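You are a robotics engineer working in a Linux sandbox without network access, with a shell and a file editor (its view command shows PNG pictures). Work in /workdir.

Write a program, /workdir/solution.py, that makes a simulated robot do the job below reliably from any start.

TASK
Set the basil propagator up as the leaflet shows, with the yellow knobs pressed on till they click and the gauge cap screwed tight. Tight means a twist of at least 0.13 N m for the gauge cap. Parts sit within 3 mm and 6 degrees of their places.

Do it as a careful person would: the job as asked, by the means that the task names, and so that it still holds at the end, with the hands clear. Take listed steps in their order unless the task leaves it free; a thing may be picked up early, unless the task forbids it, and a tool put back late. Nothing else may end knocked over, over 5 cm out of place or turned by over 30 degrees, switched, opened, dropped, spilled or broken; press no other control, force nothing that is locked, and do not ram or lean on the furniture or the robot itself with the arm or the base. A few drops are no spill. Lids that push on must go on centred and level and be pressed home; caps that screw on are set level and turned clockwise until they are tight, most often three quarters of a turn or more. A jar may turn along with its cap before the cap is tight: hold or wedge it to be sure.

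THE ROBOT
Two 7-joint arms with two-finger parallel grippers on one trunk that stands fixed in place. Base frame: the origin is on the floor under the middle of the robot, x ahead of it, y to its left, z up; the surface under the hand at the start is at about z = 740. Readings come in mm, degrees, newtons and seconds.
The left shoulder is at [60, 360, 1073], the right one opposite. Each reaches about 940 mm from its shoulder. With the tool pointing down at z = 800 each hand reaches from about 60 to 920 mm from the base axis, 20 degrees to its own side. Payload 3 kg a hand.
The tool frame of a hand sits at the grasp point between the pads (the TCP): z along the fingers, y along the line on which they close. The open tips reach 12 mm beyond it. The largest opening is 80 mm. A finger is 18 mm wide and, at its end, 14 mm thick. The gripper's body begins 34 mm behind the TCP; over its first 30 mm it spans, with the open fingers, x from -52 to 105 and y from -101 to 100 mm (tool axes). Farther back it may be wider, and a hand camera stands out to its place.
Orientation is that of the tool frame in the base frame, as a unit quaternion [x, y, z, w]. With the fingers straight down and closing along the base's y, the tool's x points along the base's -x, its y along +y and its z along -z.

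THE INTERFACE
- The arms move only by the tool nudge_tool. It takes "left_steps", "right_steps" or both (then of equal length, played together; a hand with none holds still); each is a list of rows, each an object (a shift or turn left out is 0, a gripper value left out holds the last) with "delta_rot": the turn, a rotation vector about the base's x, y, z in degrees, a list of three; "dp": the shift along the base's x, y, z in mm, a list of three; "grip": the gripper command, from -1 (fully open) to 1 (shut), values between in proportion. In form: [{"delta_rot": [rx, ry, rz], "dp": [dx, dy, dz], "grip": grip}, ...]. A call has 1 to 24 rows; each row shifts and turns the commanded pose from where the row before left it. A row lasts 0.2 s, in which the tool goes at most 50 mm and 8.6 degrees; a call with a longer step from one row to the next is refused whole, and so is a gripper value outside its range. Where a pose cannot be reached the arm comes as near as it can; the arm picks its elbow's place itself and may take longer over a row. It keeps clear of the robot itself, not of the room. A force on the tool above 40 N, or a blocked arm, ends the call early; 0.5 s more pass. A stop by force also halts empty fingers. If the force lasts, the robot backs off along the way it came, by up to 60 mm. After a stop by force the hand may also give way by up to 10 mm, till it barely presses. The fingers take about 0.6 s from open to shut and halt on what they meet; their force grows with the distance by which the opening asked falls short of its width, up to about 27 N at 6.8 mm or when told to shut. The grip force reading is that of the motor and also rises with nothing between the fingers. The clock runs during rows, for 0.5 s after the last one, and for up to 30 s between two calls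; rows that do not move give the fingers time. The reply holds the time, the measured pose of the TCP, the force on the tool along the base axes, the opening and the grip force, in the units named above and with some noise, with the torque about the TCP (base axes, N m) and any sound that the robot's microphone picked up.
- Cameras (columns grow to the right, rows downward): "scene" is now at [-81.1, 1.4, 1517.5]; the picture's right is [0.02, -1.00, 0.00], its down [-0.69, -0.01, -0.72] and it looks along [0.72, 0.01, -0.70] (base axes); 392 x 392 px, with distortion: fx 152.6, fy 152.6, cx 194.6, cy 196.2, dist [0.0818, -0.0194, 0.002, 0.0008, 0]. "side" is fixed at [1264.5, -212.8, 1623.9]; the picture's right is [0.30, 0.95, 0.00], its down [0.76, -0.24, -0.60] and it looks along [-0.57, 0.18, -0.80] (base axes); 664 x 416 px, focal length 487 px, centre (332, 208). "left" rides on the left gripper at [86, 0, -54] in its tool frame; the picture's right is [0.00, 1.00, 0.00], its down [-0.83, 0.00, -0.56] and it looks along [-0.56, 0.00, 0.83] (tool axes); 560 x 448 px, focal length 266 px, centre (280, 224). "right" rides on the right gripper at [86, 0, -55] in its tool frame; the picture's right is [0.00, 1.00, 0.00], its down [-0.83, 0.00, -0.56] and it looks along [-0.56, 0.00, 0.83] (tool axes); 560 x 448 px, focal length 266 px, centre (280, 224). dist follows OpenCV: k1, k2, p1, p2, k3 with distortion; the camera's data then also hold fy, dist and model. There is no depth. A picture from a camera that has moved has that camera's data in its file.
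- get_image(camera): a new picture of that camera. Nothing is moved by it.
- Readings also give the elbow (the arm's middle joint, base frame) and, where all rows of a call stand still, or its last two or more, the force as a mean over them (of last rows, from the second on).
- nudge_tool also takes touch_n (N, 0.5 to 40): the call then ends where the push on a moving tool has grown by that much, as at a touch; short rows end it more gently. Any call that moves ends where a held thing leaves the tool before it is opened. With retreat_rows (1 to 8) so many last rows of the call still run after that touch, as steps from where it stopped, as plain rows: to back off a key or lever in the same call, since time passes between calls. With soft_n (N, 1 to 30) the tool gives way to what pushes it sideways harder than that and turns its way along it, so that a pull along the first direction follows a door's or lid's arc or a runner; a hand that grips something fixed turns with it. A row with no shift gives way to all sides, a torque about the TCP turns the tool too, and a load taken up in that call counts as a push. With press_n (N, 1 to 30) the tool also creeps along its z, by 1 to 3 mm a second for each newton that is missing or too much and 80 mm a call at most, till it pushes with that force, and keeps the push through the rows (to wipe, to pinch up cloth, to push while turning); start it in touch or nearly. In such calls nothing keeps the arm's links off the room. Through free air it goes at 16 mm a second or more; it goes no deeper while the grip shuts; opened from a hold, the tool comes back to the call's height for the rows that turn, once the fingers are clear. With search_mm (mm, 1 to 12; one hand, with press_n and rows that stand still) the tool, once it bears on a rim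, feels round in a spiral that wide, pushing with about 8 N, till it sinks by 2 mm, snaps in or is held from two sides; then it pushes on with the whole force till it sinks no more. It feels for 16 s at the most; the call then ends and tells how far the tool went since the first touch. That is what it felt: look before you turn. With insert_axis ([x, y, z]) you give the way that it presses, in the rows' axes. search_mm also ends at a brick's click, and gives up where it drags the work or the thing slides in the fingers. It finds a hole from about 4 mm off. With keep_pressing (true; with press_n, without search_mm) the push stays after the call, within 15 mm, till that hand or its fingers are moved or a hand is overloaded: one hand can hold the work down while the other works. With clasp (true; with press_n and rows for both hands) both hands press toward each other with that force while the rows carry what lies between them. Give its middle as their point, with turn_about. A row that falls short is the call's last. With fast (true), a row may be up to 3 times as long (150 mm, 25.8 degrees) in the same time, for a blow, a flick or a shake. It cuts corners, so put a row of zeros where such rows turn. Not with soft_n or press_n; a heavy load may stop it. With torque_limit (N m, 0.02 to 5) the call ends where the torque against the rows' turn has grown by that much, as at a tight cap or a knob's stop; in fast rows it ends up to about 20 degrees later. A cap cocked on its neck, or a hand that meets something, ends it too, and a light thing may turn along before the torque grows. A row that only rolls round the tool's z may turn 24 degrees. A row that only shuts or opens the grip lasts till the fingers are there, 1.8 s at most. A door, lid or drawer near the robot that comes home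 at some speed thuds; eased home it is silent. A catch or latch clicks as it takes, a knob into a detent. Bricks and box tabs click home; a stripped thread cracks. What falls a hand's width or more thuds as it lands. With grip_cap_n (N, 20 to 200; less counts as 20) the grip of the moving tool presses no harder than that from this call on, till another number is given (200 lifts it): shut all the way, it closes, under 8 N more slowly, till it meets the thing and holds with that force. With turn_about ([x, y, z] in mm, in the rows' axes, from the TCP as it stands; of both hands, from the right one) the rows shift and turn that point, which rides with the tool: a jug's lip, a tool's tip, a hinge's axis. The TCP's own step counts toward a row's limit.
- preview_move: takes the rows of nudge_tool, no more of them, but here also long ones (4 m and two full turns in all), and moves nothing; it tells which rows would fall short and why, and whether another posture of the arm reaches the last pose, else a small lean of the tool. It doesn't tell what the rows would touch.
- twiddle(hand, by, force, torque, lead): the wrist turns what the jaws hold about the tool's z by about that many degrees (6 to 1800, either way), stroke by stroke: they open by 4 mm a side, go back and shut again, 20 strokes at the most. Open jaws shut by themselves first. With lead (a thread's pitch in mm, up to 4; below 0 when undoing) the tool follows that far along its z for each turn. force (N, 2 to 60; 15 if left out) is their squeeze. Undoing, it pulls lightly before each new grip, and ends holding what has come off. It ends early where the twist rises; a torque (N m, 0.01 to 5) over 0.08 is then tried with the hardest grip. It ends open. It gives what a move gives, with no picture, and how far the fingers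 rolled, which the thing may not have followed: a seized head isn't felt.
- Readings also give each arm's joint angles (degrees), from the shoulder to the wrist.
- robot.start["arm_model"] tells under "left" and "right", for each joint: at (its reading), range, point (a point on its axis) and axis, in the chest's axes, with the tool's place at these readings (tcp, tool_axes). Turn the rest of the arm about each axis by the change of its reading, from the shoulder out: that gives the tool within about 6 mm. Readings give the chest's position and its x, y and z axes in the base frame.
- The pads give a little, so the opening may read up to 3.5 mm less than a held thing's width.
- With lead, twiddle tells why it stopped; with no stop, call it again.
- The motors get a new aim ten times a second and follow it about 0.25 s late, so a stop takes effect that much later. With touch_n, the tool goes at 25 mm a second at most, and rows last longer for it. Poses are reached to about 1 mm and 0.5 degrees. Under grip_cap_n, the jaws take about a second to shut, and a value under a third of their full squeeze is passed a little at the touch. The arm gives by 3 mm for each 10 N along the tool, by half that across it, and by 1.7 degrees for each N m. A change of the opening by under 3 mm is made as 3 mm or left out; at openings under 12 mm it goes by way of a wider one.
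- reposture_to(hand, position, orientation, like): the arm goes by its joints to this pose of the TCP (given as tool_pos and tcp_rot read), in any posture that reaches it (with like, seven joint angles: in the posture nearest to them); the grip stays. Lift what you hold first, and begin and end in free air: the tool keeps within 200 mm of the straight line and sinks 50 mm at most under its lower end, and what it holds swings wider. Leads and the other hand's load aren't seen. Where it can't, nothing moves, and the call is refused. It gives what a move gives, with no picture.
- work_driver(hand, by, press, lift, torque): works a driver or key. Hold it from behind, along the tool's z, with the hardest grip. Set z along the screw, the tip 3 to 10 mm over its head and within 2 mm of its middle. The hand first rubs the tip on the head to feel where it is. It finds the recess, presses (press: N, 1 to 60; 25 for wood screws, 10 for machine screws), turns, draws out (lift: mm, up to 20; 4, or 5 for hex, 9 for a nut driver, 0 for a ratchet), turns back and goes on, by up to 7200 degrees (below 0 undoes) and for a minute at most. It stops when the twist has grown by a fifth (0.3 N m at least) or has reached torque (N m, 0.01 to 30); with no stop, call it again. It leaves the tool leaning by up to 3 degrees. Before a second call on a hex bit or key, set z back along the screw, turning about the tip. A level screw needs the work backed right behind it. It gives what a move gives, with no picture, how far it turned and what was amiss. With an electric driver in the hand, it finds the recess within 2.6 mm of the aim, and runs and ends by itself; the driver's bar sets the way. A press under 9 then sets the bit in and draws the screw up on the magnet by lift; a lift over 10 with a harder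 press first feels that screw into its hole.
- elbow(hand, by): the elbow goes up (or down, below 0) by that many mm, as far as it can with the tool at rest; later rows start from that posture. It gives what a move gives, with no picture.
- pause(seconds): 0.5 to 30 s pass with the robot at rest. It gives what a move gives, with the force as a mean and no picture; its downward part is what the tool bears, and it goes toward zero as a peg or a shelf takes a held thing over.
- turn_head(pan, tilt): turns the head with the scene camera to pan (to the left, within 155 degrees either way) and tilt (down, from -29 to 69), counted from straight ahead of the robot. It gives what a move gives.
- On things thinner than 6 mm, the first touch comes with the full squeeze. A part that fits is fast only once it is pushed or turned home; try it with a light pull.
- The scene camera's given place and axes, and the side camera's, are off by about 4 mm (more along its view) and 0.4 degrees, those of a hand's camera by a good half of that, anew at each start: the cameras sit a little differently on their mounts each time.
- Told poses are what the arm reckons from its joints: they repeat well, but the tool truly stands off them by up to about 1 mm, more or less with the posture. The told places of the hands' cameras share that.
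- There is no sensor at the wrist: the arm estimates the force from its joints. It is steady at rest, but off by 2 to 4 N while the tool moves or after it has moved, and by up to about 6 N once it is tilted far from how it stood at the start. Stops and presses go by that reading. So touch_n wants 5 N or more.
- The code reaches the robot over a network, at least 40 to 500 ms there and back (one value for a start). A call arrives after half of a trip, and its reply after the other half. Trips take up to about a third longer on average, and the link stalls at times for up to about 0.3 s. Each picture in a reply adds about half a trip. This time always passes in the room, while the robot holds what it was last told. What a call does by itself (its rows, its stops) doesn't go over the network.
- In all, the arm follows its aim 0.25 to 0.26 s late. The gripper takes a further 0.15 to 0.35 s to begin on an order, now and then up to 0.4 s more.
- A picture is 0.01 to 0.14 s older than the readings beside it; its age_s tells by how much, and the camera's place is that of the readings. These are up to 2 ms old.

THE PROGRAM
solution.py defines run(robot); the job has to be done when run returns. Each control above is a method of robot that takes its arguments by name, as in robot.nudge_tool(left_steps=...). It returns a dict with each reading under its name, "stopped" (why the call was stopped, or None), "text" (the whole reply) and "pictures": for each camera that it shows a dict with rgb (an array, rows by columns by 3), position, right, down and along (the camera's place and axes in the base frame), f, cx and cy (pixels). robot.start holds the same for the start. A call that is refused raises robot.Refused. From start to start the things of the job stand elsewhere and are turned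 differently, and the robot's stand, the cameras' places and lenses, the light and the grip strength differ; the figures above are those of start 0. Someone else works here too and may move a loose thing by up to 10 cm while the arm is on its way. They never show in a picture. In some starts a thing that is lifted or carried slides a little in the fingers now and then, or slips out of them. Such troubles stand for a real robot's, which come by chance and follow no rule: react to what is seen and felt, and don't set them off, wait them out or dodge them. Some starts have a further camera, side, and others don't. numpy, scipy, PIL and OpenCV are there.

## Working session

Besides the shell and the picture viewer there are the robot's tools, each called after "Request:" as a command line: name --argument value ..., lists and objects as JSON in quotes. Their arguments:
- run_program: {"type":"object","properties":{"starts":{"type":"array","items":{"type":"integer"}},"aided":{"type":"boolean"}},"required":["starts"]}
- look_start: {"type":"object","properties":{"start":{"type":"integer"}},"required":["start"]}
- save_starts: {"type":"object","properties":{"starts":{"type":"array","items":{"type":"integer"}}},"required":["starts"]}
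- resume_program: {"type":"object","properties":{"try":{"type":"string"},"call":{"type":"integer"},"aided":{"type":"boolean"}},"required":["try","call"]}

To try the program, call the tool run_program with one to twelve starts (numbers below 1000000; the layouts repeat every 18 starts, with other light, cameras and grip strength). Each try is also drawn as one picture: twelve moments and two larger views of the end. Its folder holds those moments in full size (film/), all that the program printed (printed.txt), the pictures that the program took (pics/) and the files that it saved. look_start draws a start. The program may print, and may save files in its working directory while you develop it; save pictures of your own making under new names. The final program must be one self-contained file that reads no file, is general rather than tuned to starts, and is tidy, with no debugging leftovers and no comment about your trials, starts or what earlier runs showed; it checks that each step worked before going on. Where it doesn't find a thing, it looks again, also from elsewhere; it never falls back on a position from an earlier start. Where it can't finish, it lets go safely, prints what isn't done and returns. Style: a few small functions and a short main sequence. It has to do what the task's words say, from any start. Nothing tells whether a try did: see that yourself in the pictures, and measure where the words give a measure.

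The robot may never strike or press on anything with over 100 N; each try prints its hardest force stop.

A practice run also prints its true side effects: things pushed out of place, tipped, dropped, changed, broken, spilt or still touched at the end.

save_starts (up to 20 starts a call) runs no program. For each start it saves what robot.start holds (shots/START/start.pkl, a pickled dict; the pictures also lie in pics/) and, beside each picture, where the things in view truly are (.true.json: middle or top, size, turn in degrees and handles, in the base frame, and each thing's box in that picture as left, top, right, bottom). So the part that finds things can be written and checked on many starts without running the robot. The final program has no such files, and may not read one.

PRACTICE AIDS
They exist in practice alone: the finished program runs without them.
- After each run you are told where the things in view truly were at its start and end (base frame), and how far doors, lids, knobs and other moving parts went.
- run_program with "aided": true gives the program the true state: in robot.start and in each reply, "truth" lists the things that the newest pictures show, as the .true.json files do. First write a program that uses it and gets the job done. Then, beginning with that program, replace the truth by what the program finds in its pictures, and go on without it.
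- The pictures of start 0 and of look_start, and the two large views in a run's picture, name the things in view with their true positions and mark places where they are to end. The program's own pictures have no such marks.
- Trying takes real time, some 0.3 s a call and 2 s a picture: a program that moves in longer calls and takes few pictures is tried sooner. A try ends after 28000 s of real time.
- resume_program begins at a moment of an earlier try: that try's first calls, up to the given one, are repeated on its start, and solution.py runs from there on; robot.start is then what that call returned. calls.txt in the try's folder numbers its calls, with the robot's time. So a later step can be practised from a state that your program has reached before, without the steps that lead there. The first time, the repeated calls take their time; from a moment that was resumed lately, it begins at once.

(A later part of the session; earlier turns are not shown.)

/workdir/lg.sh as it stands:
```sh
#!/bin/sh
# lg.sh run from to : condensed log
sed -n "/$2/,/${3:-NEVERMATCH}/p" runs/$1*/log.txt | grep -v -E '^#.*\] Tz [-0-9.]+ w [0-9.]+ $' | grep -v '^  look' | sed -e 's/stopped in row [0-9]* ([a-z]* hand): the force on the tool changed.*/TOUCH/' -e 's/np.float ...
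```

```bash
cd /workdir; for s in 205 212 210; do echo == $s; ./lg.sh 016_start$s 'INSTALL seed' 'INSTALL dome' 150 | grep -E "^held|^in hand|^#|^short" ; done; echo; ./lg.sh 016_start203 'INSTALL pot' 'Traceback' 170 | head -40
```

```text
== 205
#551 841.7 r n1 [613.6, -282.9, 795.6] F [1.5, 1.6, 1.4] Tz -0.04 w 22.2 stopped in row 1 (right hand): the held thing left the tool; the commanded po
held [-0. 0. 53.1] 22.2 15.6 short 0.15351762405987301
in hand [-0. -0.1 -1.9] [ 1. -0.4] 0.6
short [0. 0.9 0.7]
#583 886.6 r n1 [692.0, -290.1, 796.9] F [2.2, -2.5, 2.0] Tz 0.05 w 26.9 stopped in row 1 (right hand): the held thing left the tool; the commanded po
held [ 0.5 -0. 53.1] 26.9 5.3 short -0.19618904984406527
in hand [-0. 0.3 -1.9] [ 0.3 -1.4] 0.65
short [-0.1 0. 0.2]
held [-0.1 -0. 52.9] 25.7 23.1 short -0.06870908295547906
#618 933.6 r n7 [769.0, -295.4, 810.2] F [2.3, 0.5, 0.6] Tz -0.06 w 23.0 stopped in row 2 (right hand): the held thing left the tool; the commanded po
in hand [ 0.1 -0.3 0.7] [0.2 0.1] 0.05
short [-0.4 -0.4 -0.1]
held [ 0.3 -0. 53.6] 25.0 20.8 short 0.15395913678207762
in hand [-0.1 -0.4 -1.2] [ 1.3 -1. ] 0.67
short [0.3 0.2 0.5]
== 212
#444 653.5 r n1 [677.7, -346.5, 797.1] F [-1.0, -1.3, 1.5] Tz -0.05 w 21.2 stopped in row 1 (right hand): the held thing left the tool; the commanded 
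held [ 0.1 0. 53.1] 21.2 16.8 short 0.03322024622059416
in hand [-0. 0. -1.2] [ 0.6 -1.3] 0.58
short [ 0.2 -0.8 0.4]
#474 698.0 r n1 [599.7, -344.1, 797.3] F [0.2, -0.6, 2.9] Tz 0.14 w 25.6 stopped in row 1 (right hand): the held thing left the tool; the commanded po
held [ 0.3 -0. 53.1] 25.6 3.7 short -0.17491568262641977
in hand [ 0.1 -0.3 -1.2] [ 0.2 -1.8] 0.64
short [ 0.5 0. -0.1]
#504 741.6 r n1 [756.0, -348.5, 796.0] F [-0.3, -0.4, 0.3] Tz 0.15 w 21.2 stopped in row 1 (right hand): the held thing left the tool; the commanded p
held [ 0.4 0. 52. ] 21.2 17.4 short 0.08202844689139965
in hand [ 0.1 0.2 -0.9] [ 0.4 -0.7] 0.5
short [-0.4 0.4 0.2]
#535 786.8 r n1 [833.4, -350.3, 798.0] F [0.6, -1.9, 0.2] Tz 0.1 w 21.6 stopped in row 1 (right hand): the held thing left the tool; the commanded pos
held [-0.3 -0. 54. ] 21.6 18.2 short 0.7826673035729073
in hand [-0.2 0. -1.7] [-0.5 0.3] 0.05
short [ 0.4 0.4 -0.3]
== 210
#502 780.0 r n1 [618.0, -339.2, 797.7] F [-2.0, -0.8, 0.4] Tz -0.07 w 25.2 stopped in row 1 (right hand): the held thing left the tool; the commanded 
held [ 0.3 -0. 53.1] 25.2 9.3 short -0.05397269833997598
in hand [ 0.1 0.3 -1.3] [-1. -1.4] 0.69
short [-0.7 0. -0.6]
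#533 825.0 r n1 [696.0, -342.3, 797.7] F [-0.9, -2.8, -2.5] Tz -0.09 w 20.9 stopped in row 1 (right hand): the held thing left the tool; the commanded
held [ 0.3 0. 53.4] 20.9 17.3 short 0.17249402655068025
in hand [-0.1 -0.1 -1.4] [0.8 0.2] 0.08
short [ 0.3 -0.4 -0.3]
#564 869.9 r n1 [773.9, -344.8, 797.4] F [-2.2, -1.1, -2.7] Tz -0.06 w 25.2 stopped in row 1 (right hand): the held thing left the tool; the commanded
held [ 0.1 -0. 53. ] 25.2 9.6 short 0.02262314798463194
in hand [ 0. -1. -1.] [ 0.3 -1. ] 0.56
short [ 0.7 0.4 -0.6]
#599 918.2 r n1 [852.1, -347.2, 797.4] F [-2.5, -0.7, -1.6] Tz -0.1 w 20.6 stopped in row 1 (right hand): the held thing left the tool; the commanded 
held [ 0.7 -0. 52.9] 20.6 16.0 short -0.3576137159374184
in hand [ 0. -0. 7.5] [ 1.4 -1.2] 0.15
short [ 0.1 0.2 -0.4]

INSTALL pot (53, -41, -28)
FETCH pot [ 0. 47.6 21.2 11.5] [ 843.6 -256. 744. ]
#349 602.9 r n1 [654.3, -379.5, 961.2] F [-1.6, -1.5, -1.6] Tz 0.15 w 60.0 stops so far: 1, the hardest at 40 N
#350 608.5 r n24 [823.6, -268.5, 915.5] F [-0.4, -3.7, 2.2] Tz 0.01 w 60.0 stops so far: 1, the hardest at 40 N
#351 610.4 r n6 [841.7, -256.4, 910.4] F [1.0, -4.0, -1.2] Tz 0.16 w 60.0 stops so far: 1, the hardest at 40 N
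 fit pot v[73] -> [ 844.6 -255.8 744.] d [1.1 0.1 0.] m 0.82 
#354 616.6 r n20 [844.7, -256.8, 910.8] F [-1.7, -2.2, 0.2] Tz 0.03 w 60.0 stops so far: 1, the hardest at 40 N
#355 618.1 r n4 [844.2, -255.4, 833.0] F [-2.4, -3.7, 0.2] Tz 0.12 w 60.0 stops so far: 1, the hardest at 40 N
 fit pot v[73, 74] -> [ 843.8 -255.6 743.] d [-0.8 0.2 -1.] m 0.75 
#358 621.2 r n4 [843.8, -255.5, 809.2] F [-2.0, -1.1, 1.4] Tz 0.15 w 60.0 stops so far: 1, the hardest at 40 N
#359 622.9 r n4  [843.5, -254.9, 788.9] F [-2.8, -2.9, 0.1] Tz 0.22 w 60.0 stops so far: 1, the hardest at 40 N
#360 624.1 r n1 [843.6, -255.4, 789.3] F [-2.3, -2.4, -0.5] Tz 0.15 w 47.8 stops so far: 1, the hardest at 40 N
held [ 0.2 0. 46.3] 47.8 16.1 short -0.6286828752906786
 fit pot v[75] -> [ 842.5 -256.4 744.1 47.6 0.2 -0.3] d [-1. -1.3 1.1 0. 0.2 -0.3] m 0.74 
#363 627.7 r n7 [844.2, -255.4, 941.4] F [-1.0, -2.2, 1.3] Tz -0.09 w 47.4 stops so far: 1, the hardest at 40 N
#364 631.0 r n13 [680.4, 16.2, 940.8] F [0.8, -2.4, 0.2] Tz -0.08 w 47.4 stops so far: 1, the hardest at 40 N
#365 632.0 r n2 [680.6, 16.2, 901.9] F [-1.4, -1.7, 0.7] Tz -0.01 w 47.4 stops so far: 1, the hardest at 40 N
#366 632.9 r n1 [680.8, 15.9, 900.8] F [-1.6, -2.3, 0.7] Tz 0.14 w 47.4 stops so far: 1, the hardest at 40 N
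#369 635.9 r n4 [680.8, 17.4, 863.8] F [-1.8, -2.6, 3.0] Tz 0.28 w 47.4 stops so far: 1, the hardest at 40 N
 fit pot v[77] -> [678.2 16.5 817.7 21.7 0.4 -1. ] d [-2.2 -0.8 0.6 0. 0.8 -1.4] m 0.30 
in hand [ 2.3 0.1 -0.6] [ 0.8 -1.4] 0.3
 fit deck v[76, 77] -> [639.7 -37. 797.6 90.1 0. 0. ] d [ 0.3 -0.4 -2.4 0.3 0. 0. ] m 0.68 
#372 638.5 r n2 [681.5, 16.3, 851.9] F [-3.1, -2.3, 2.1] Tz 0.27 w 47.4 stops so far: 1, the hardest at 40 N
#373 641.9 r n15  [681.6, 16.3, 823.8] F [-3.1, -3.3, 0.8] Tz 0.1 w 47.6 stops so far: 1, the hardest at 40 N|TOUCH
short [0.5 0.1 7.9]
#376 645.4 r n7 [680.0, 15.3, 898.3] F [-1.2, -1.6, 0.8] Tz -0.03 w 47.4 stops so far: 1, the hardest at 40 N
#379 648.2 r n3 [681.3, 16.9, 861.1] F [-1.4, -5.0, 1.7] Tz 0.19 w 47.4 stops so far: 1, the hardest at 40 N
 fit pot v[80] -> [679.6 15.5 815.5 21. 0.3 -0.9] d [-1.8 -0.9 0.4 0. 0.8 -0.9] m 0.31 
in hand [ 2. -0.2 -0.4] [ 0.8 -0.9] 0.31
 fit deck v[79, 80] -> [639.9 -37.1 797.8 90.1 0. 0. ] d [ 0.2 -0.2 0.2] m 0.73 
#382 651.0 r n2 [682.1, 16.8, 851.9] F [-1.1, -3.2, 0.5] Tz 0.23 w 47.4 stops so far: 1, the hardest at 40 N
#383 654.1 r n15  [682.6, 16.2, 823.4] F [-0.9, -2.0, 1.3] Tz 0.17 w 47.4 stops so far: 1, the hardest at 40 N|TOUCH
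short [ 0.3 -0.4 7.3]
#386 657.7 r n7 [681.3, 16.0, 898.9] F [-0.1, -1.7, 1.2] Tz 0.05 w 47.4 stops so far: 1, the hardest at 40 N
#389 660.7 r n4 [681.1, 15.4, 860.5] F [-1.1, -2.5, -0.3] Tz 0.05 w 47.4 stops so far: 1, the hardest at 40 N
 fit pot v[83] -> [680. 14.1 815.1 21.5 -0.4 -2.7] d [-1.2 -1.2 0.7 0. 0. -2.6] m 0.31 
in hand [ 1.6 -0.7 -0.7] [ 0. -2.6] 0.31
 fit deck v[82, 83] -> [640.5 -37.1 797.8 89.9 0. 0. ] d [ 0.6 0. -0. -0.1 0. 0. ] m 0.61 
#392 663.3 r n2 [679.8, 15.6, 852.4] F [-2.3, -3.7, 0.7] Tz 0.22 w 47.4 stops so far: 1, the hardest at 40 N
#393 664.9 r n15  [680.0, 16.1, 841.4] F [-3.6, -3.1, 0.8] Tz 0.17 w 44.2 stops so far: 1, the hardest at 40 N|stopped in row 6 (right hand): the held thing left the tool
```

```bash
cd /workdir; ./lg.sh 016_start212 'INSTALL knob' 'INSTALL pot' 200 | sed -e "s/{'press_n.*}//" | grep -v "fit deck" | head -90
```

```text
INSTALL knob (-103, -68, 5)
FETCH knob [ 6. -15.8 -38.5 15.5] [801.6 149.6 744. ]
 fit knob v[16] -> [802.1 149.1 744.] d [ 0.5 -0.5 0.] m 1.00 
 fit knob v[16, 17] -> [802. 148.8 743.] d [-0.1 -0.2 -1.] m 1.00 
held [ 1.1 0. 16.5] 16.6 34.1 short 0.06833440614218489
 fit knob v[18] -> [802.2 149.6 743. -15.8 -0.7 -0.3] d [ 0. 0.3 0. 0. -0.7 -0.3] m 1.00 
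 fit knob v[20] -> [ 697.5 -146.4 828.1 -38.3 -0.8 -0.5] d [ 0.2 0.4 0.1 0. -1.1 -0.3] m 1.00 
in hand [ 0.1 0.4 -0.1] [-1.1 -0.3] 1.0
 fit stud v[19, 20] -> [ 696. -146.2 805.3] d [-1.4 1.1 0.] m 0.82 
#96 154.2 l n7  [695.7, -146.4, 823.2] F [-0.9, -0.9, 0.4] Tz 0.19 w 16.6 TOUCH
short [ 0.3 -0.5 1.4]
#99 158.8 l n12  [697.5, -147.9, 820.3] F [-9.1, 4.9, 29.0] Tz 0.04 w 16.6 heard: snap
 fit knob v[22] -> [ 697.5 -147.1 804.4] d [ 0. 0. -0.7] m 1.00 
INSTALL knob (-103, 68, 5)
FETCH knob [ 0. 18.5 -45.4 8.2] [802.5 209.4 744. ]
 fit knob v[23] -> [803. 209.3 744.] d [ 0.4 -0.1 0.] m 1.00 
 fit knob v[23, 24] -> [803.1 208.9 742.7] d [ 0.1 -0.4 -1.3] m 1.00 
held [ 0.2 0. 15.9] 16.6 34.3 short 0.5888138849146571
 fit knob v[25] -> [802.8 209.2 743.1 18.5 -0.1 -0.5] d [-0.2 0.2 0.3 0. -0.1 -0.5] m 1.00 
 fit knob v[27] -> [ 561.4 -147.8 828. -44.7 -0.7 -0.1] d [ 0.3 0.4 0.1 0. -0.7 0.3] m 1.00 
in hand [ 0. 0.5 -0.1] [-0.7 0.3] 1.0
 fit stud v[26, 27] -> [ 560.4 -147.1 805.3] d [-0.9 1.2 0.] m 0.72 
#131 204.4 l n7  [560.4, -147.4, 821.9] F [-0.9, -0.3, 1.4] Tz 0.05 w 16.6 TOUCH
short [-0.1 -0.2 0.7]
#134 209.0 l n12  [561.3, -148.7, 820.4] F [-7.2, 6.7, 29.4] Tz 0.18 w 16.6 heard: snap
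 fit knob v[29] -> [ 561. -147.6 804.7] d [ 0. 0.1 -0.8] m 1.00 
INSTALL knob (103, -68, 5)
FETCH knob [ 0. 0.5 -25.3 26.9] [796.1 366.3 744. ]
 fit knob v[30] -> [796.7 366.5 744.] d [0.6 0.2 0.] m 0.87 
 fit knob v[30, 31] -> [796.7 366.1 742.9] d [-0. -0.5 -1.1] m 0.95 
held [-0.4 -0. 14.9] 19.4 33.7 short -0.6667870650929899
 fit knob v[32] -> [796.9 365.5 743.7 0.5 1.7 0.3] d [ 0.2 -1.2 0.8 0. 1.7 0.3] m 0.88 
#156 249.1 l n13 [694.9, 59.3, 883.0] F [1.3, -0.7, 0.5] Tz -0.03 w 16.6 heard: thud
 fit knob v[34] -> [695.9 60. 823.6 -25. -0.7 -0.1] d [ 0.2 0.5 -4.5 0. -0.3 0.1] m 0.91 
in hand [0. 0.6 4.5] [-0.3 0.1] 0.91
 fit stud v[33, 34] -> [695.1 59.6 805.1] d [-1.1 0.6 0.] m 0.79 
#164 257.4 l n7  [694.4, 59.1, 827.0] F [-1.3, -1.6, -0.3] Tz 0.1 w 16.6 TOUCH
short [-0.2 -0.3 2.5]
#167 262.0 l n12  [697.1, 58.1, 820.8] F [-5.7, 1.9, 29.5] Tz 0.12 w 16.6 heard: snap
 fit knob v[36] -> [696.3 59.3 804.4] d [-0. 0.1 -0.7] m 1.00 
INSTALL knob (103, 68, 5)
FETCH float [ 6. -5.1 -1.9 50. ] [861. 288.2 747. ]
 fit float v[37] -> [861. 288.2 747.] d [0. 0. 0.] m 0.00 
LOST the float is not where it was seen
 detect knob v[40, 41] [([894.0, 94.0, 744.0, 0.0], 0.14), ([859.0, 93.0, 744.0, 0.0], 0.1), ([717.0, 435.0, 744.0, 0.0], 0.05), ([823.0, 436.0, 744.0, 0.0], 0.04), ([764.0, 436.0, 744.0, 0.0], 0.04)]
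 detect float v[40, 41] [([844.0, 107.0, 747.0, 0.0], 0.8), ([863.0, 86.0, 747.0, 0.0], 0.28), ([801.0, 147.0, 747.0, 0.0], 0.09), ([787.0, 124.0, 747.0, 0.0], 0.05)]
 detect gauge cap v[40, 41] [([670.0, 470.0, 744.0, 0.0], 0.09), ([837.0, 91.0, 744.0, 0.0], 0.07), ([855.0, 118.0, 744.0, 0.0], 0.06), ([703.0, 446.0, 744.0, 0.0], 0.05), ([920.0, 103.0, 744.0, 0.0],
INSTALL knob (103, 68, 5)
LOST no knob is to be found
 detect knob v[44, 45] [([860.0, 93.0, 744.0, 0.0], 0.1), ([959.0, 435.0, 744.0, 0.0], 0.06), ([753.0, 436.0, 744.0, 0.0], 0.04), ([718.0, 435.0, 744.0, 0.0], 0.03), ([667.0, 433.0, 744.0, 0.0], 0.02)
 detect float v[44, 45] [([843.0, 107.0, 747.0, 0.0], 0.81), ([863.0, 86.0, 747.0, 0.0], 0.29), ([801.0, 147.0, 747.0, 0.0], 0.1), ([788.0, 124.0, 747.0, 0.0], 0.07)]
 detect gauge cap v[44, 45] [([670.0, 470.0, 744.0, 0.0], 0.1), ([837.0, 91.0, 744.0, 0.0], 0.07), ([853.0, 120.0, 744.0, 0.0], 0.06), ([914.0, 105.0, 744.0, 0.0], 0.05), ([703.0, 446.0, 744.0, 0.0], 
INSTALL knob (103, 68, 5)
LOST no knob is to be found
 detect knob v[48, 49] [([897.0, 83.0, 744.0, 0.0], 0.13), ([859.0, 93.0, 744.0, 0.0], 0.1), ([835.0, 434.0, 744.0, 0.0], 0.03), ([754.0, 435.0, 744.0, 0.0], 0.03)]
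 detect float v[48, 49] [([843.0, 107.0, 747.0, 0.0], 0.81), ([863.0, 87.0, 747.0, 0.0], 0.28), ([801.0, 147.0, 747.0, 0.0], 0.09), ([790.0, 124.0, 747.0, 0.0], 0.09)]
 detect gauge cap v[48, 49] [([669.0, 470.0, 744.0, 0.0], 0.09), ([837.0, 92.0, 744.0, 0.0], 0.07), ([857.0, 115.0, 744.0, 0.0], 0.05), ([703.0, 446.0, 744.0, 0.0], 0.05), ([915.0, 105.0, 744.0, 0.0],
INSTALL float (0, 0, -56)
FETCH float [ 12. -17.9 -45.4 2.8] [843.4 107.3 747. ]
 fit float v[50] -> [843.9 106.8 747.] d [ 0.4 -0.5 0.] m 0.78 
 fit float v[50, 51] -> [843.9 106.2 746.2] d [ 0. -0.6 -0.8] m 0.79 
held [19.6 -0. 97.9] 10.4 34.2 short -0.11296540700277546
 fit float v[52] -> [843.4 106.2 746.6 -17.9 -0.5 -0.6] d [-0.6 -0.5 0.5 0. -0.5 -0.6] m 0.79 
 fit float v[54] -> [629.2 -43.9 842.7 -45.3 -1.3 -1.1] d [-0.3 0.3 1.4 0. -1.2 -1.1] m 0.68 
in hand [ 0.1 -0. -1.5] [-1.2 -1.1] 0.68
short [-0.2 0.3 0.5]
 fit float v[56] -> [627.7 -44. 743.6] d [-1.3 0.5 -0.5] m 1.00 
INSTALL gauge cap (0, 0, 22)
LOST no gauge cap is to be found
 detect knob v[59, 60] [([828.0, 436.0, 744.0, 0.0], 0.05), ([717.0, 434.0, 744.0, 0.0], 0.04), ([761.0, 436.0, 744.0, 0.0], 0.04), ([875.0, 435.0, 744.0, 0.0], 0.04), ([667.0, 432.0, 744.0, 0.0], 0.0
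 detect gauge cap v[59, 60] [([670.0, 470.0, 744.0, 0.0], 0.1), ([703.0, 446.0, 744.0, 0.0], 0.06), ([623.0, 476.0, 744.0, 0.0], 0.05), ([666.0, 377.0, 744.0, 0.0], 0.03), ([862.0, 385.0, 744.0, 0.0],
INSTALL gauge cap (0, 0, 22)
LOST no gauge cap is to be found
 detect knob v[63, 64] [([953.0, 435.0, 744.0, 0.0], 0.06), ([690.0, 436.0, 744.0, 0.0], 0.05), ([717.0, 436.0, 744.0, 0.0], 0.04), ([763.0, 436.0, 744.0, 0.0], 0.04), ([663.0, 434.0, 744.0, 0.0], 0.0
 detect gauge cap v[63, 64] [([670.0, 471.0, 744.0, 0.0], 0.1), ([624.0, 476.0, 744.0, 0.0], 0.06), ([703.0, 446.0, 744.0, 0.0], 0.05), ([664.0, 377.0, 744.0, 0.0], 0.03), ([895.0, 385.0, 744.0, 0.0],
INSTALL gauge cap (0, 0, 22)
LOST no gauge cap is to be found
 detect knob v[67, 68] [([776.0, 436.0, 744.0, 0.0], 0.05), ([663.0, 434.0, 744.0, 0.0], 0.05), ([714.0, 436.0, 744.0, 0.0], 0.04), ([833.0, 436.0, 744.0, 0.0], 0.03)]
 detect gauge cap v[67, 68] [([670.0, 471.0, 744.0, 0.0], 0.09), ([624.0, 476.0, 744.0, 0.0], 0.05), ([703.0, 446.0, 744.0, 0.0], 0.04), ([871.0, 385.0, 744.0, 0.0], 0.03)]
 detect pot v[72, 73] [([680.0, -264.0, 744.0, 0.0], 0.88), ([602.0, -262.0, 744.0, 0.0], 0.85), ([757.0, -267.0, 744.0, 0.0], 0.8), ([835.0, -269.0, 744.0, 0.0], 0.74), ([836.0, -352.0, 744.0, 0.0], 
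 detect seedling v[72, 73] [([600.0, -344.0, 744.0, 0.0], 0.9), ([755.0, -349.0, 744.0, 0.0], 0.88), ([677.0, -346.0, 744.0, 0.0], 0.86), ([833.0, -351.0, 744.0, 0.0], 0.84), ([677.0, -266.0, 744.0, 0
 detect dome v[72, 73] [([675.0, -431.0, 744.0, 0.0], 0.94), ([597.0, -429.0, 744.0, 0.0], 0.9), ([753.0, -433.0, 744.0, 0.0], 0.83), ([830.0, -436.0, 744.0, 0.0], 0.76), ([590.0, -271.0, 744.0, 0.0],
INSTALL pot (53, -41, -28)
```

```bash
cd /workdir; ./lg.sh 016_start205 'INSTALL knob (103, -68' 'INSTALL float' 200 | sed -e "s/{'press_n.*}//" | grep -v "fit deck" | grep -v "detect" | head -70;  ./lg.sh 016_start203 'INSTALL gauge' 'INSTALL pot' 200 | sed -e "s/{'press_n.*}//" -e "s/stops so far.*N//" | grep -v '^#.*w [0-9.]* $'; grep -n "40 N" runs/016_start203/log.txt | head -1 | cut -c1-330
```

```text
INSTALL knob (103, -68, 5)
FETCH knob [ 0. 22.2 -21.3 10.4] [791.3 260.3 744. ]
 fit knob v[23] -> [791.2 261.3 744.] d [-0.1 1. 0.] m 1.00 
 fit knob v[23, 24] -> [791.4 260.9 743.1] d [ 0.3 -0.4 -0.9] m 1.00 
held [-0.1 -0. 15.1] 16.8 25.8 short -0.4352003865313918
 fit knob v[25] -> [791.7 259.9 742.8 22.2 1.3 -0.2] d [ 0.1 -0.6 -0.3 0. 1.3 -0.2] m 1.00 
 fit knob v[27] -> [706.7 106. 824. -21.6 0.5 -0.2] d [-0.1 -0.6 0.1 0. 0.5 0. ] m 0.90 
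in hand [-0.1 -0.6 -0.1] [0.5 0. ] 0.9
 fit stud v[26, 27] -> [712. 106.9 804.9] d [-0.5 0.1 0.] m 0.70 
#129 191.1 l n7  [712.2, 107.1, 821.8] F [-0.2, -0.2, -0.3] Tz 0.17 w 16.8 TOUCH
short [0.4 0.2 1.9]
#132 195.4 l n12  [714.9, 106.5, 818.1] F [-4.0, 3.8, 25.4] Tz 0.18 w 17.2 heard: snap
 fit knob v[29] -> [714.3 106. 804.3] d [ 1.8 -0.9 -0.5] m 1.00 
INSTALL knob (-103, 68, 5)
FETCH float [ 0. -1.5 3. 50. ] [849.3 339.9 747. ]
 fit float v[30] -> [849.6 340.9 747.] d [0.3 1. 0.] m 0.80 
 fit float v[30, 31] -> [849.6 340.6 746.5] d [-0. -0.3 -0.5] m 0.80 
held [ 0.1 0. 99. ] 10.9 26.6 short -0.3037947684865685
 fit float v[32] -> [849. 341.3 745.1 -1.5 1. 1.3] d [-0.6 1.1 -1.4 0. 1. 1.3] m 0.73 
FETCH knob [ 12. 3.2 -41.6 17. ] [881.6 406. 744. ]
 fit knob v[33] -> [881.4 406.9 744.] d [-0.2 1. 0.] m 1.00 
 fit knob v[33, 34] -> [881.4 406.9 744.] d [ 0. -0. -0.] m 0.36 
held [ 4. 0. 19.7] 0.0 20.4 short 3.116063050500429
LOST the knob slipped out of the fingers
INSTALL knob (-103, 68, 5)
FETCH knob [ 0. 4.5 -41.6 26.9] [808.4 419.2 744. ]
 fit knob v[39] -> [808.4 419.6 744.] d [0. 0.4 0.] m 1.00 
 fit knob v[39, 40] -> [808.4 419.5 743.4] d [-0. -0.1 -0.6] m 1.00 
held [ 0.4 -0. 15.5] 17.2 25.7 short 1.127990788014472
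 fit knob v[41] -> [808.3 418.5 743.2 4.5 0.9 -0.6] d [-0.1 -0.5 -0.2 0. 0.9 -0.6] m 1.00 
 fit knob v[43] -> [576.6 -99.8 828.4 -41.7 1.8 0.1] d [-0.3 -0.8 0.4 0. 1.9 -0.2] m 0.97 
in hand [-0.3 -0.8 -0.4] [ 1.9 -0.2] 0.97
 fit stud v[42, 43] -> [577.1 -99. 805.1] d [-0.2 0.9 0.] m 0.76 
#211 308.9 l n7  [577.4, -99.1, 822.2] F [-0.5, 1.6, 0.5] Tz 0.18 w 17.2 TOUCH
short [0.1 0. 1.5]
#214 313.4 l n12  [578.5, -100.0, 818.0] F [-6.6, 7.7, 29.0] Tz 0.23 w 17.6 heard: snap
 fit knob v[45] -> [ 578.3 -100.8 804.5] d [ 1. -0.7 -0.7] m 1.00 
INSTALL knob (103, 68, 5)
FETCH gauge cap [ 6. -6.9 -9.9 23.5] [862.2 263.1 744. ]
 fit gauge cap v[46] -> [862.3 263.4 744.] d [0.1 0.3 0.] m 0.92 
 fit gauge cap v[46, 47] -> [862.3 263.4 744.] d [ 0. -0. -0.] m 0.90 
held [ 4.6 0. 47.6] 27.7 26.3 short -0.05540798370327593
 fit gauge cap v[48] -> [861.8 262.8 743.9 -6.9 0.1 -0.5] d [-0.5 -0.9 -0.1 0. 0.1 -0.5] m 0.86 
FETCH knob [ 23. -4.4 -26.2 9.7] [909.9 294.1 744. ]
 fit knob v[49] -> [913.2 296. 744.] d [3.3 1.8 0.] m 0.82 
 fit knob v[49, 50] -> [914.8 293.8 739.2] d [ 1.6 -2.2 -4.8] m 0.67 
#252 371.0 l n5  [912.2, 294.0, 765.4] F [-0.6, 0.3, -0.1] Tz 0.03 w 26.5 TOUCH
held [ 7.8 0. 25.3] 0.0 20.4 short 8.10399238363641
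LOST the knob slipped out of the fingers
INSTALL knob (103, 68, 5)
FETCH knob [ 28. -4.6 -26.2 5.1] [920.6 290.7 744. ]
 fit knob v[55] -> [923.3 292.3 744.] d [2.7 1.5 0.] m 0.97 
 fit knob v[55, 56] -> [924.8 290.5 739.3] d [ 1.6 -1.7 -4.7] m 0.83 
held [ 5.7 -0. 17.8] 17.2 26.3 short 0.079092073822153
 fit knob v[57] -> [925. 291.1 739. -4.6 -0.5 0.1] d [ 0. 0. -0.3 0. -0.5 0.1] m 0.35 
 fit knob v[59] -> [576.2 105.6 827.7 -26. 2.2 3.3] d [-0. -0.5 -0.6 0. 2. 3.2] m 0.53 
in hand [ 0.1 -0.5 0.6] [2. 3.2] 0.53
 fit stud v[58, 59] -> [575.4 106.4 805.1] d [-0.1 0.3 0.] m 0.61 
#297 430.4 l n7  [573.1, 107.8, 825.6] F [0.4, -0.6, -0.2] Tz 0.08 w 17.2 TOUCH
short [0.6 0. 2.1]
#300 434.8 l n12  [574.1, 107.5, 820.9] F [-3.6, 2.2, 28.4] Tz 0.38 w 16.8 heard: snap
 fit knob v[61] -> [577.1 104.8 804.8] d [ 2.8 -1.1 -0.5] m 1.00 
INSTALL float (0, 0, -56)
INSTALL gauge cap (0, 0, 22)
FETCH gauge cap [ 0. -13.5 -34.2 15. ] [627. 224. 744.]
 fit gauge cap v[57] -> [626.7 223.8 744.] d [-0.3 -0.2 0.] m 0.92 
 fit gauge cap v[57, 58] -> [626.8 223.5 743.9] d [ 0.1 -0.3 -0.1] m 0.93 
held [-0.1 -0. 47.4] 27.4 41.7 short 0.43943356206466433
 fit gauge cap v[59] -> [626.5 223.7 744.3 -13.5 -0.2 -0.6] d [-0.5 -0.5 0.4 0. -0.2 -0.6] m 0.88 
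 fit gauge cap v[61] -> [637.7 -34. 853.5 -34.5 -0.4 -0.5] d [-0.6 -0.5 0.2 0. -0.3 -0.6] m 0.83 
in hand [ 0.3 -0.8 -0.2] [-0.3 -0.6] 0.83
 fit deck v[60, 61] -> [638.6 -33.3 799.9 89.8 0. -0. ] d [ 0.1 -0.1 -0.2 -0. 0. 0. ] m 0.92 
short [ 0.4 -0.8 1.2]
 fit deck v[63] -> [639.1 -34.7 800.2 89.7 0. -0. ] d [ 0.5 -1.4 0.3 -0.1 0. 0. ] m 0.94 
#310 538.1 twidd l n0 {'by': 1080, 'force': 15, 'torque': 0.08, 'lead': 3} [639.3, -32.0, 862.1] F [-0.8, -0.6, 0.1] Tz -0.25 w 43.0 |fingers rolled: 666.0|strokes:
|fingers rolled: 666.0|strokes: 6|stopped: the twist at the wrist rose to the torque asked for
 fit deck v[65] -> [638.2 -33.3 800.2 89.6 0. -0. ] d [-0.9 1.4 -0. -0. 0. 0. ] m 0.97 
#317 553.4 l n24  [640.2, -34.2, 863.2] F [-2.6, 0.4, -0.3] Tz -0.24 w 28.1 |stopped in row 11 (left
twist stopped in row 11 (left hand): the torque grew by the amount asked; the commanded pose is now the measured one -12.865843530388752
 fit deck v[66] -> [639.6 -34.3 800.3 89.8 0. -0. ] d [ 1.4 -1. 0.1 0.2 0. 0. ] m 0.98 
#328 565.3 l n24  [640.2, -34.7, 862.7] F [-2.6, 1.5, 1.1] Tz -0.24 w 27.8 |stopped in row 3 (left h
twist stopped in row 3 (left hand): the torque grew by the amount asked; the commanded pose is now the measured one -2.436514664281745
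 fit deck v[67] -> [640. -34.5 800.2 89.5 0. -0. ] d [ 0.4 -0.2 -0. -0.3 0. 0. ] m 0.97 
 fit gauge cap v[67] -> [639.7 -34.5 815.9] d [-0.3 -0. -6.4] m 0.86 
 fit deck v[68, 69, 70] -> [639.5 -36.6 800. 89.8 0. 0. ] d [-0.5 -2.1 0. 0.3 0. 0. ] m 0.90 [-0.92, 0.52, 3.56, 0.33, -0.04, 0.05]
 fit deck v[68, 69, 70] -> [639.5 -36.6 800. 89.8 0. 0. ] d [-0. -0. 0. -0. 0. 0.] m 0.92 [-0.86, 0.39, 3.58, 0.3, -0.07, 0.09]
 detect pot v[71, 72] [([610.0, -274.0, 744.0, 0.0], 0.86), ([688.0, -268.0, 744.0, 0.0], 0.85), ([844.0, -256.0, 744.0, 0.0], 0.78), ([766.0, -262.0, 744.0, 0.0], 0.78), ([855.0, -336.0, 744.0, 0.0],
 detect seedling v[71, 72] [([617.0, -356.0, 744.0, 0.0], 0.91), ([695.0, -350.0, 744.0, 0.0], 0.87), ([773.0, -344.0, 744.0, 0.0], 0.87), ([851.0, -338.0, 744.0, 0.0], 0.8), ([685.0, -269.0, 744.0, 0
 detect dome v[71, 72] [([702.0, -435.0, 744.0, 0.0], 0.96), ([624.0, -440.0, 744.0, 0.0], 0.94), ([780.0, -429.0, 744.0, 0.0], 0.83), ([857.0, -422.0, 744.0, 0.0], 0.74), ([931.0, -307.0, 744.0, 0.0]
INSTALL pot (53, -41, -28)
145:#132 213.1 nudge l n1  [570.4, -135.9, 818.7] F [0.1, 0.5, 0.3] Tz -0.11 w 22.3 stops so far: 1, the hardest at 40 N|stopped in row 1 (left hand): the force on the tool passed its limit at 40 N (the readings are from after the stop); the commanded pose is now the measured one
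```

```bash
cd /workdir; ls; wc -l src/*; cat build.sh; cat lg.sh; cat dv.py
```

```text
__pycache__
build.sh
caltest.py
core.py
dv.py
lg.sh
lib0.py
meas.py
mont.py
pics
runs
sh2.py
shape.py
shots
solution.py
src
src_old
start0
summ.py
tp.py
tp2.py
tv.py
v
x
   60 src/a_head.py
   78 src/b_parts.py
  162 src/c_see.py
  237 src/d_hand.py
  269 src/e_job.py
   83 src/f_steps.py
   62 src/z_dev.py
  951 total
#!/bin/sh
cd /workdir; cat src/[a-y]_*.py > core.py
if [ "$1" = final ]; then cp core.py solution.py; else cat core.py src/z_dev.py $1 > solution.py; fi
python3 -m pyflakes core.py 2>/dev/null; python3 -m py_compile solution.py
#!/bin/sh
# lg.sh run from to : condensed log
sed -n "/$2/,/${3:-NEVERMATCH}/p" runs/$1*/log.txt | grep -v -E '^#.*\] Tz [-0-9.]+ w [0-9.]+ $' | grep -v '^  look' | sed -e 's/stopped in row [0-9]* ([a-z]* hand): the force on the tool changed.*/TOUCH/' -e 's/np.float64(\([-0-9]*\.[0-9]\)[0-9]*)/\1/g' -e 's/  */ /g' -e 's/ 0\. 0\. 0\. *\]/]/g' -e "s/{'touch_n': 6}//" -e 's/nudge //' | cut -c1-${4:-190}
import glob,pickle,sys,os
from core import *
import core
np.set_printoptions(precision=1,suppress=True,linewidth=170)
def rundir(r): return sorted(glob.glob(f'runs/{r}*'))[0] if not os.path.isdir(str(r)) else r
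def view(r,n,mount=None):
    d=pickle.load(open(f'{rundir(r)}/v{n:03d}.pkl','rb'))
    p=dict(d['pic']); p['rgb']=cv2.imdecode(p['rgb'],1)
    v=View(p,d['tcp'],d['axes'],d['opening'],d['mount'] if mount is None else mount); v.d=d; v.n=n
    return v
def fits(r):
    f=open(f'{rundir(r)}/fits.pkl','rb'); out=[]
    while True:
        try: out.append(pickle.load(f))
        except EOFError: return out
def truth(r,n):
    return pickle.load(open(f'{rundir(r)}/t{n:03d}.pkl','rb'))
PARTS={x.name:x for k,x in list(vars(core).items())[::-1] if isinstance(x,Part)}; PARTS['pot rim']=POT_RIM
def draw(view,items,s=2,gain=0.8):
    im=cv2.resize((255*(view.picture['rgb'][:,:,::-1]/255.)**gain).astype(np.uint8),None,fx=s,fy=s,interpolation=cv2.INTER_CUBIC)
    for part,pose in items:
        P,N,E,W=find_edges(view,part,pose,2)
        for q,e,w in zip(view.project(placed(P,pose)),E,W):
            ok=w>0.5 and np.linalg.norm(q-e)<1
            cv2.circle(im,tuple(np.int32((q+.5)*s)),1,(0,255,0) if ok else (0,0,255),-1)
    im=im[::-1,::-1].copy()
    cv2.putText(im,str(getattr(view,'n','')),(5,25),0,0.8,(0,0,255),2)
    return im
def sheet(ims,cols=2,out='v/m.png'):
    ims=list(ims)
    while len(ims)%cols: ims.append(ims[0]*0)
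    cv2.imwrite(out,np.vstack([np.hstack(ims[i:i+cols]) for i in range(0,len(ims),cols)]))
if __name__=='__main__':
    r=sys.argv[1]; cols=int(sys.argv[2]); s=float(sys.argv[3]); F=fits(r); ims=[]
    for a in sys.argv[4:]:
        n=int(a.rstrip('r')); mine=[f for f in F if n in f[0]]
        last={}
        for f in mine: last[(f[1],tuple((f[3][:2]/20).round()))]=f
        v=view(r,n,mine[-1][5] if mine else None)
        ims.append(draw(v,[] if a.endswith('r') else [(PARTS[f[1]],f[3]) for f in last.values() if f[1] in PARTS],s))
    sheet(ims,cols)
```

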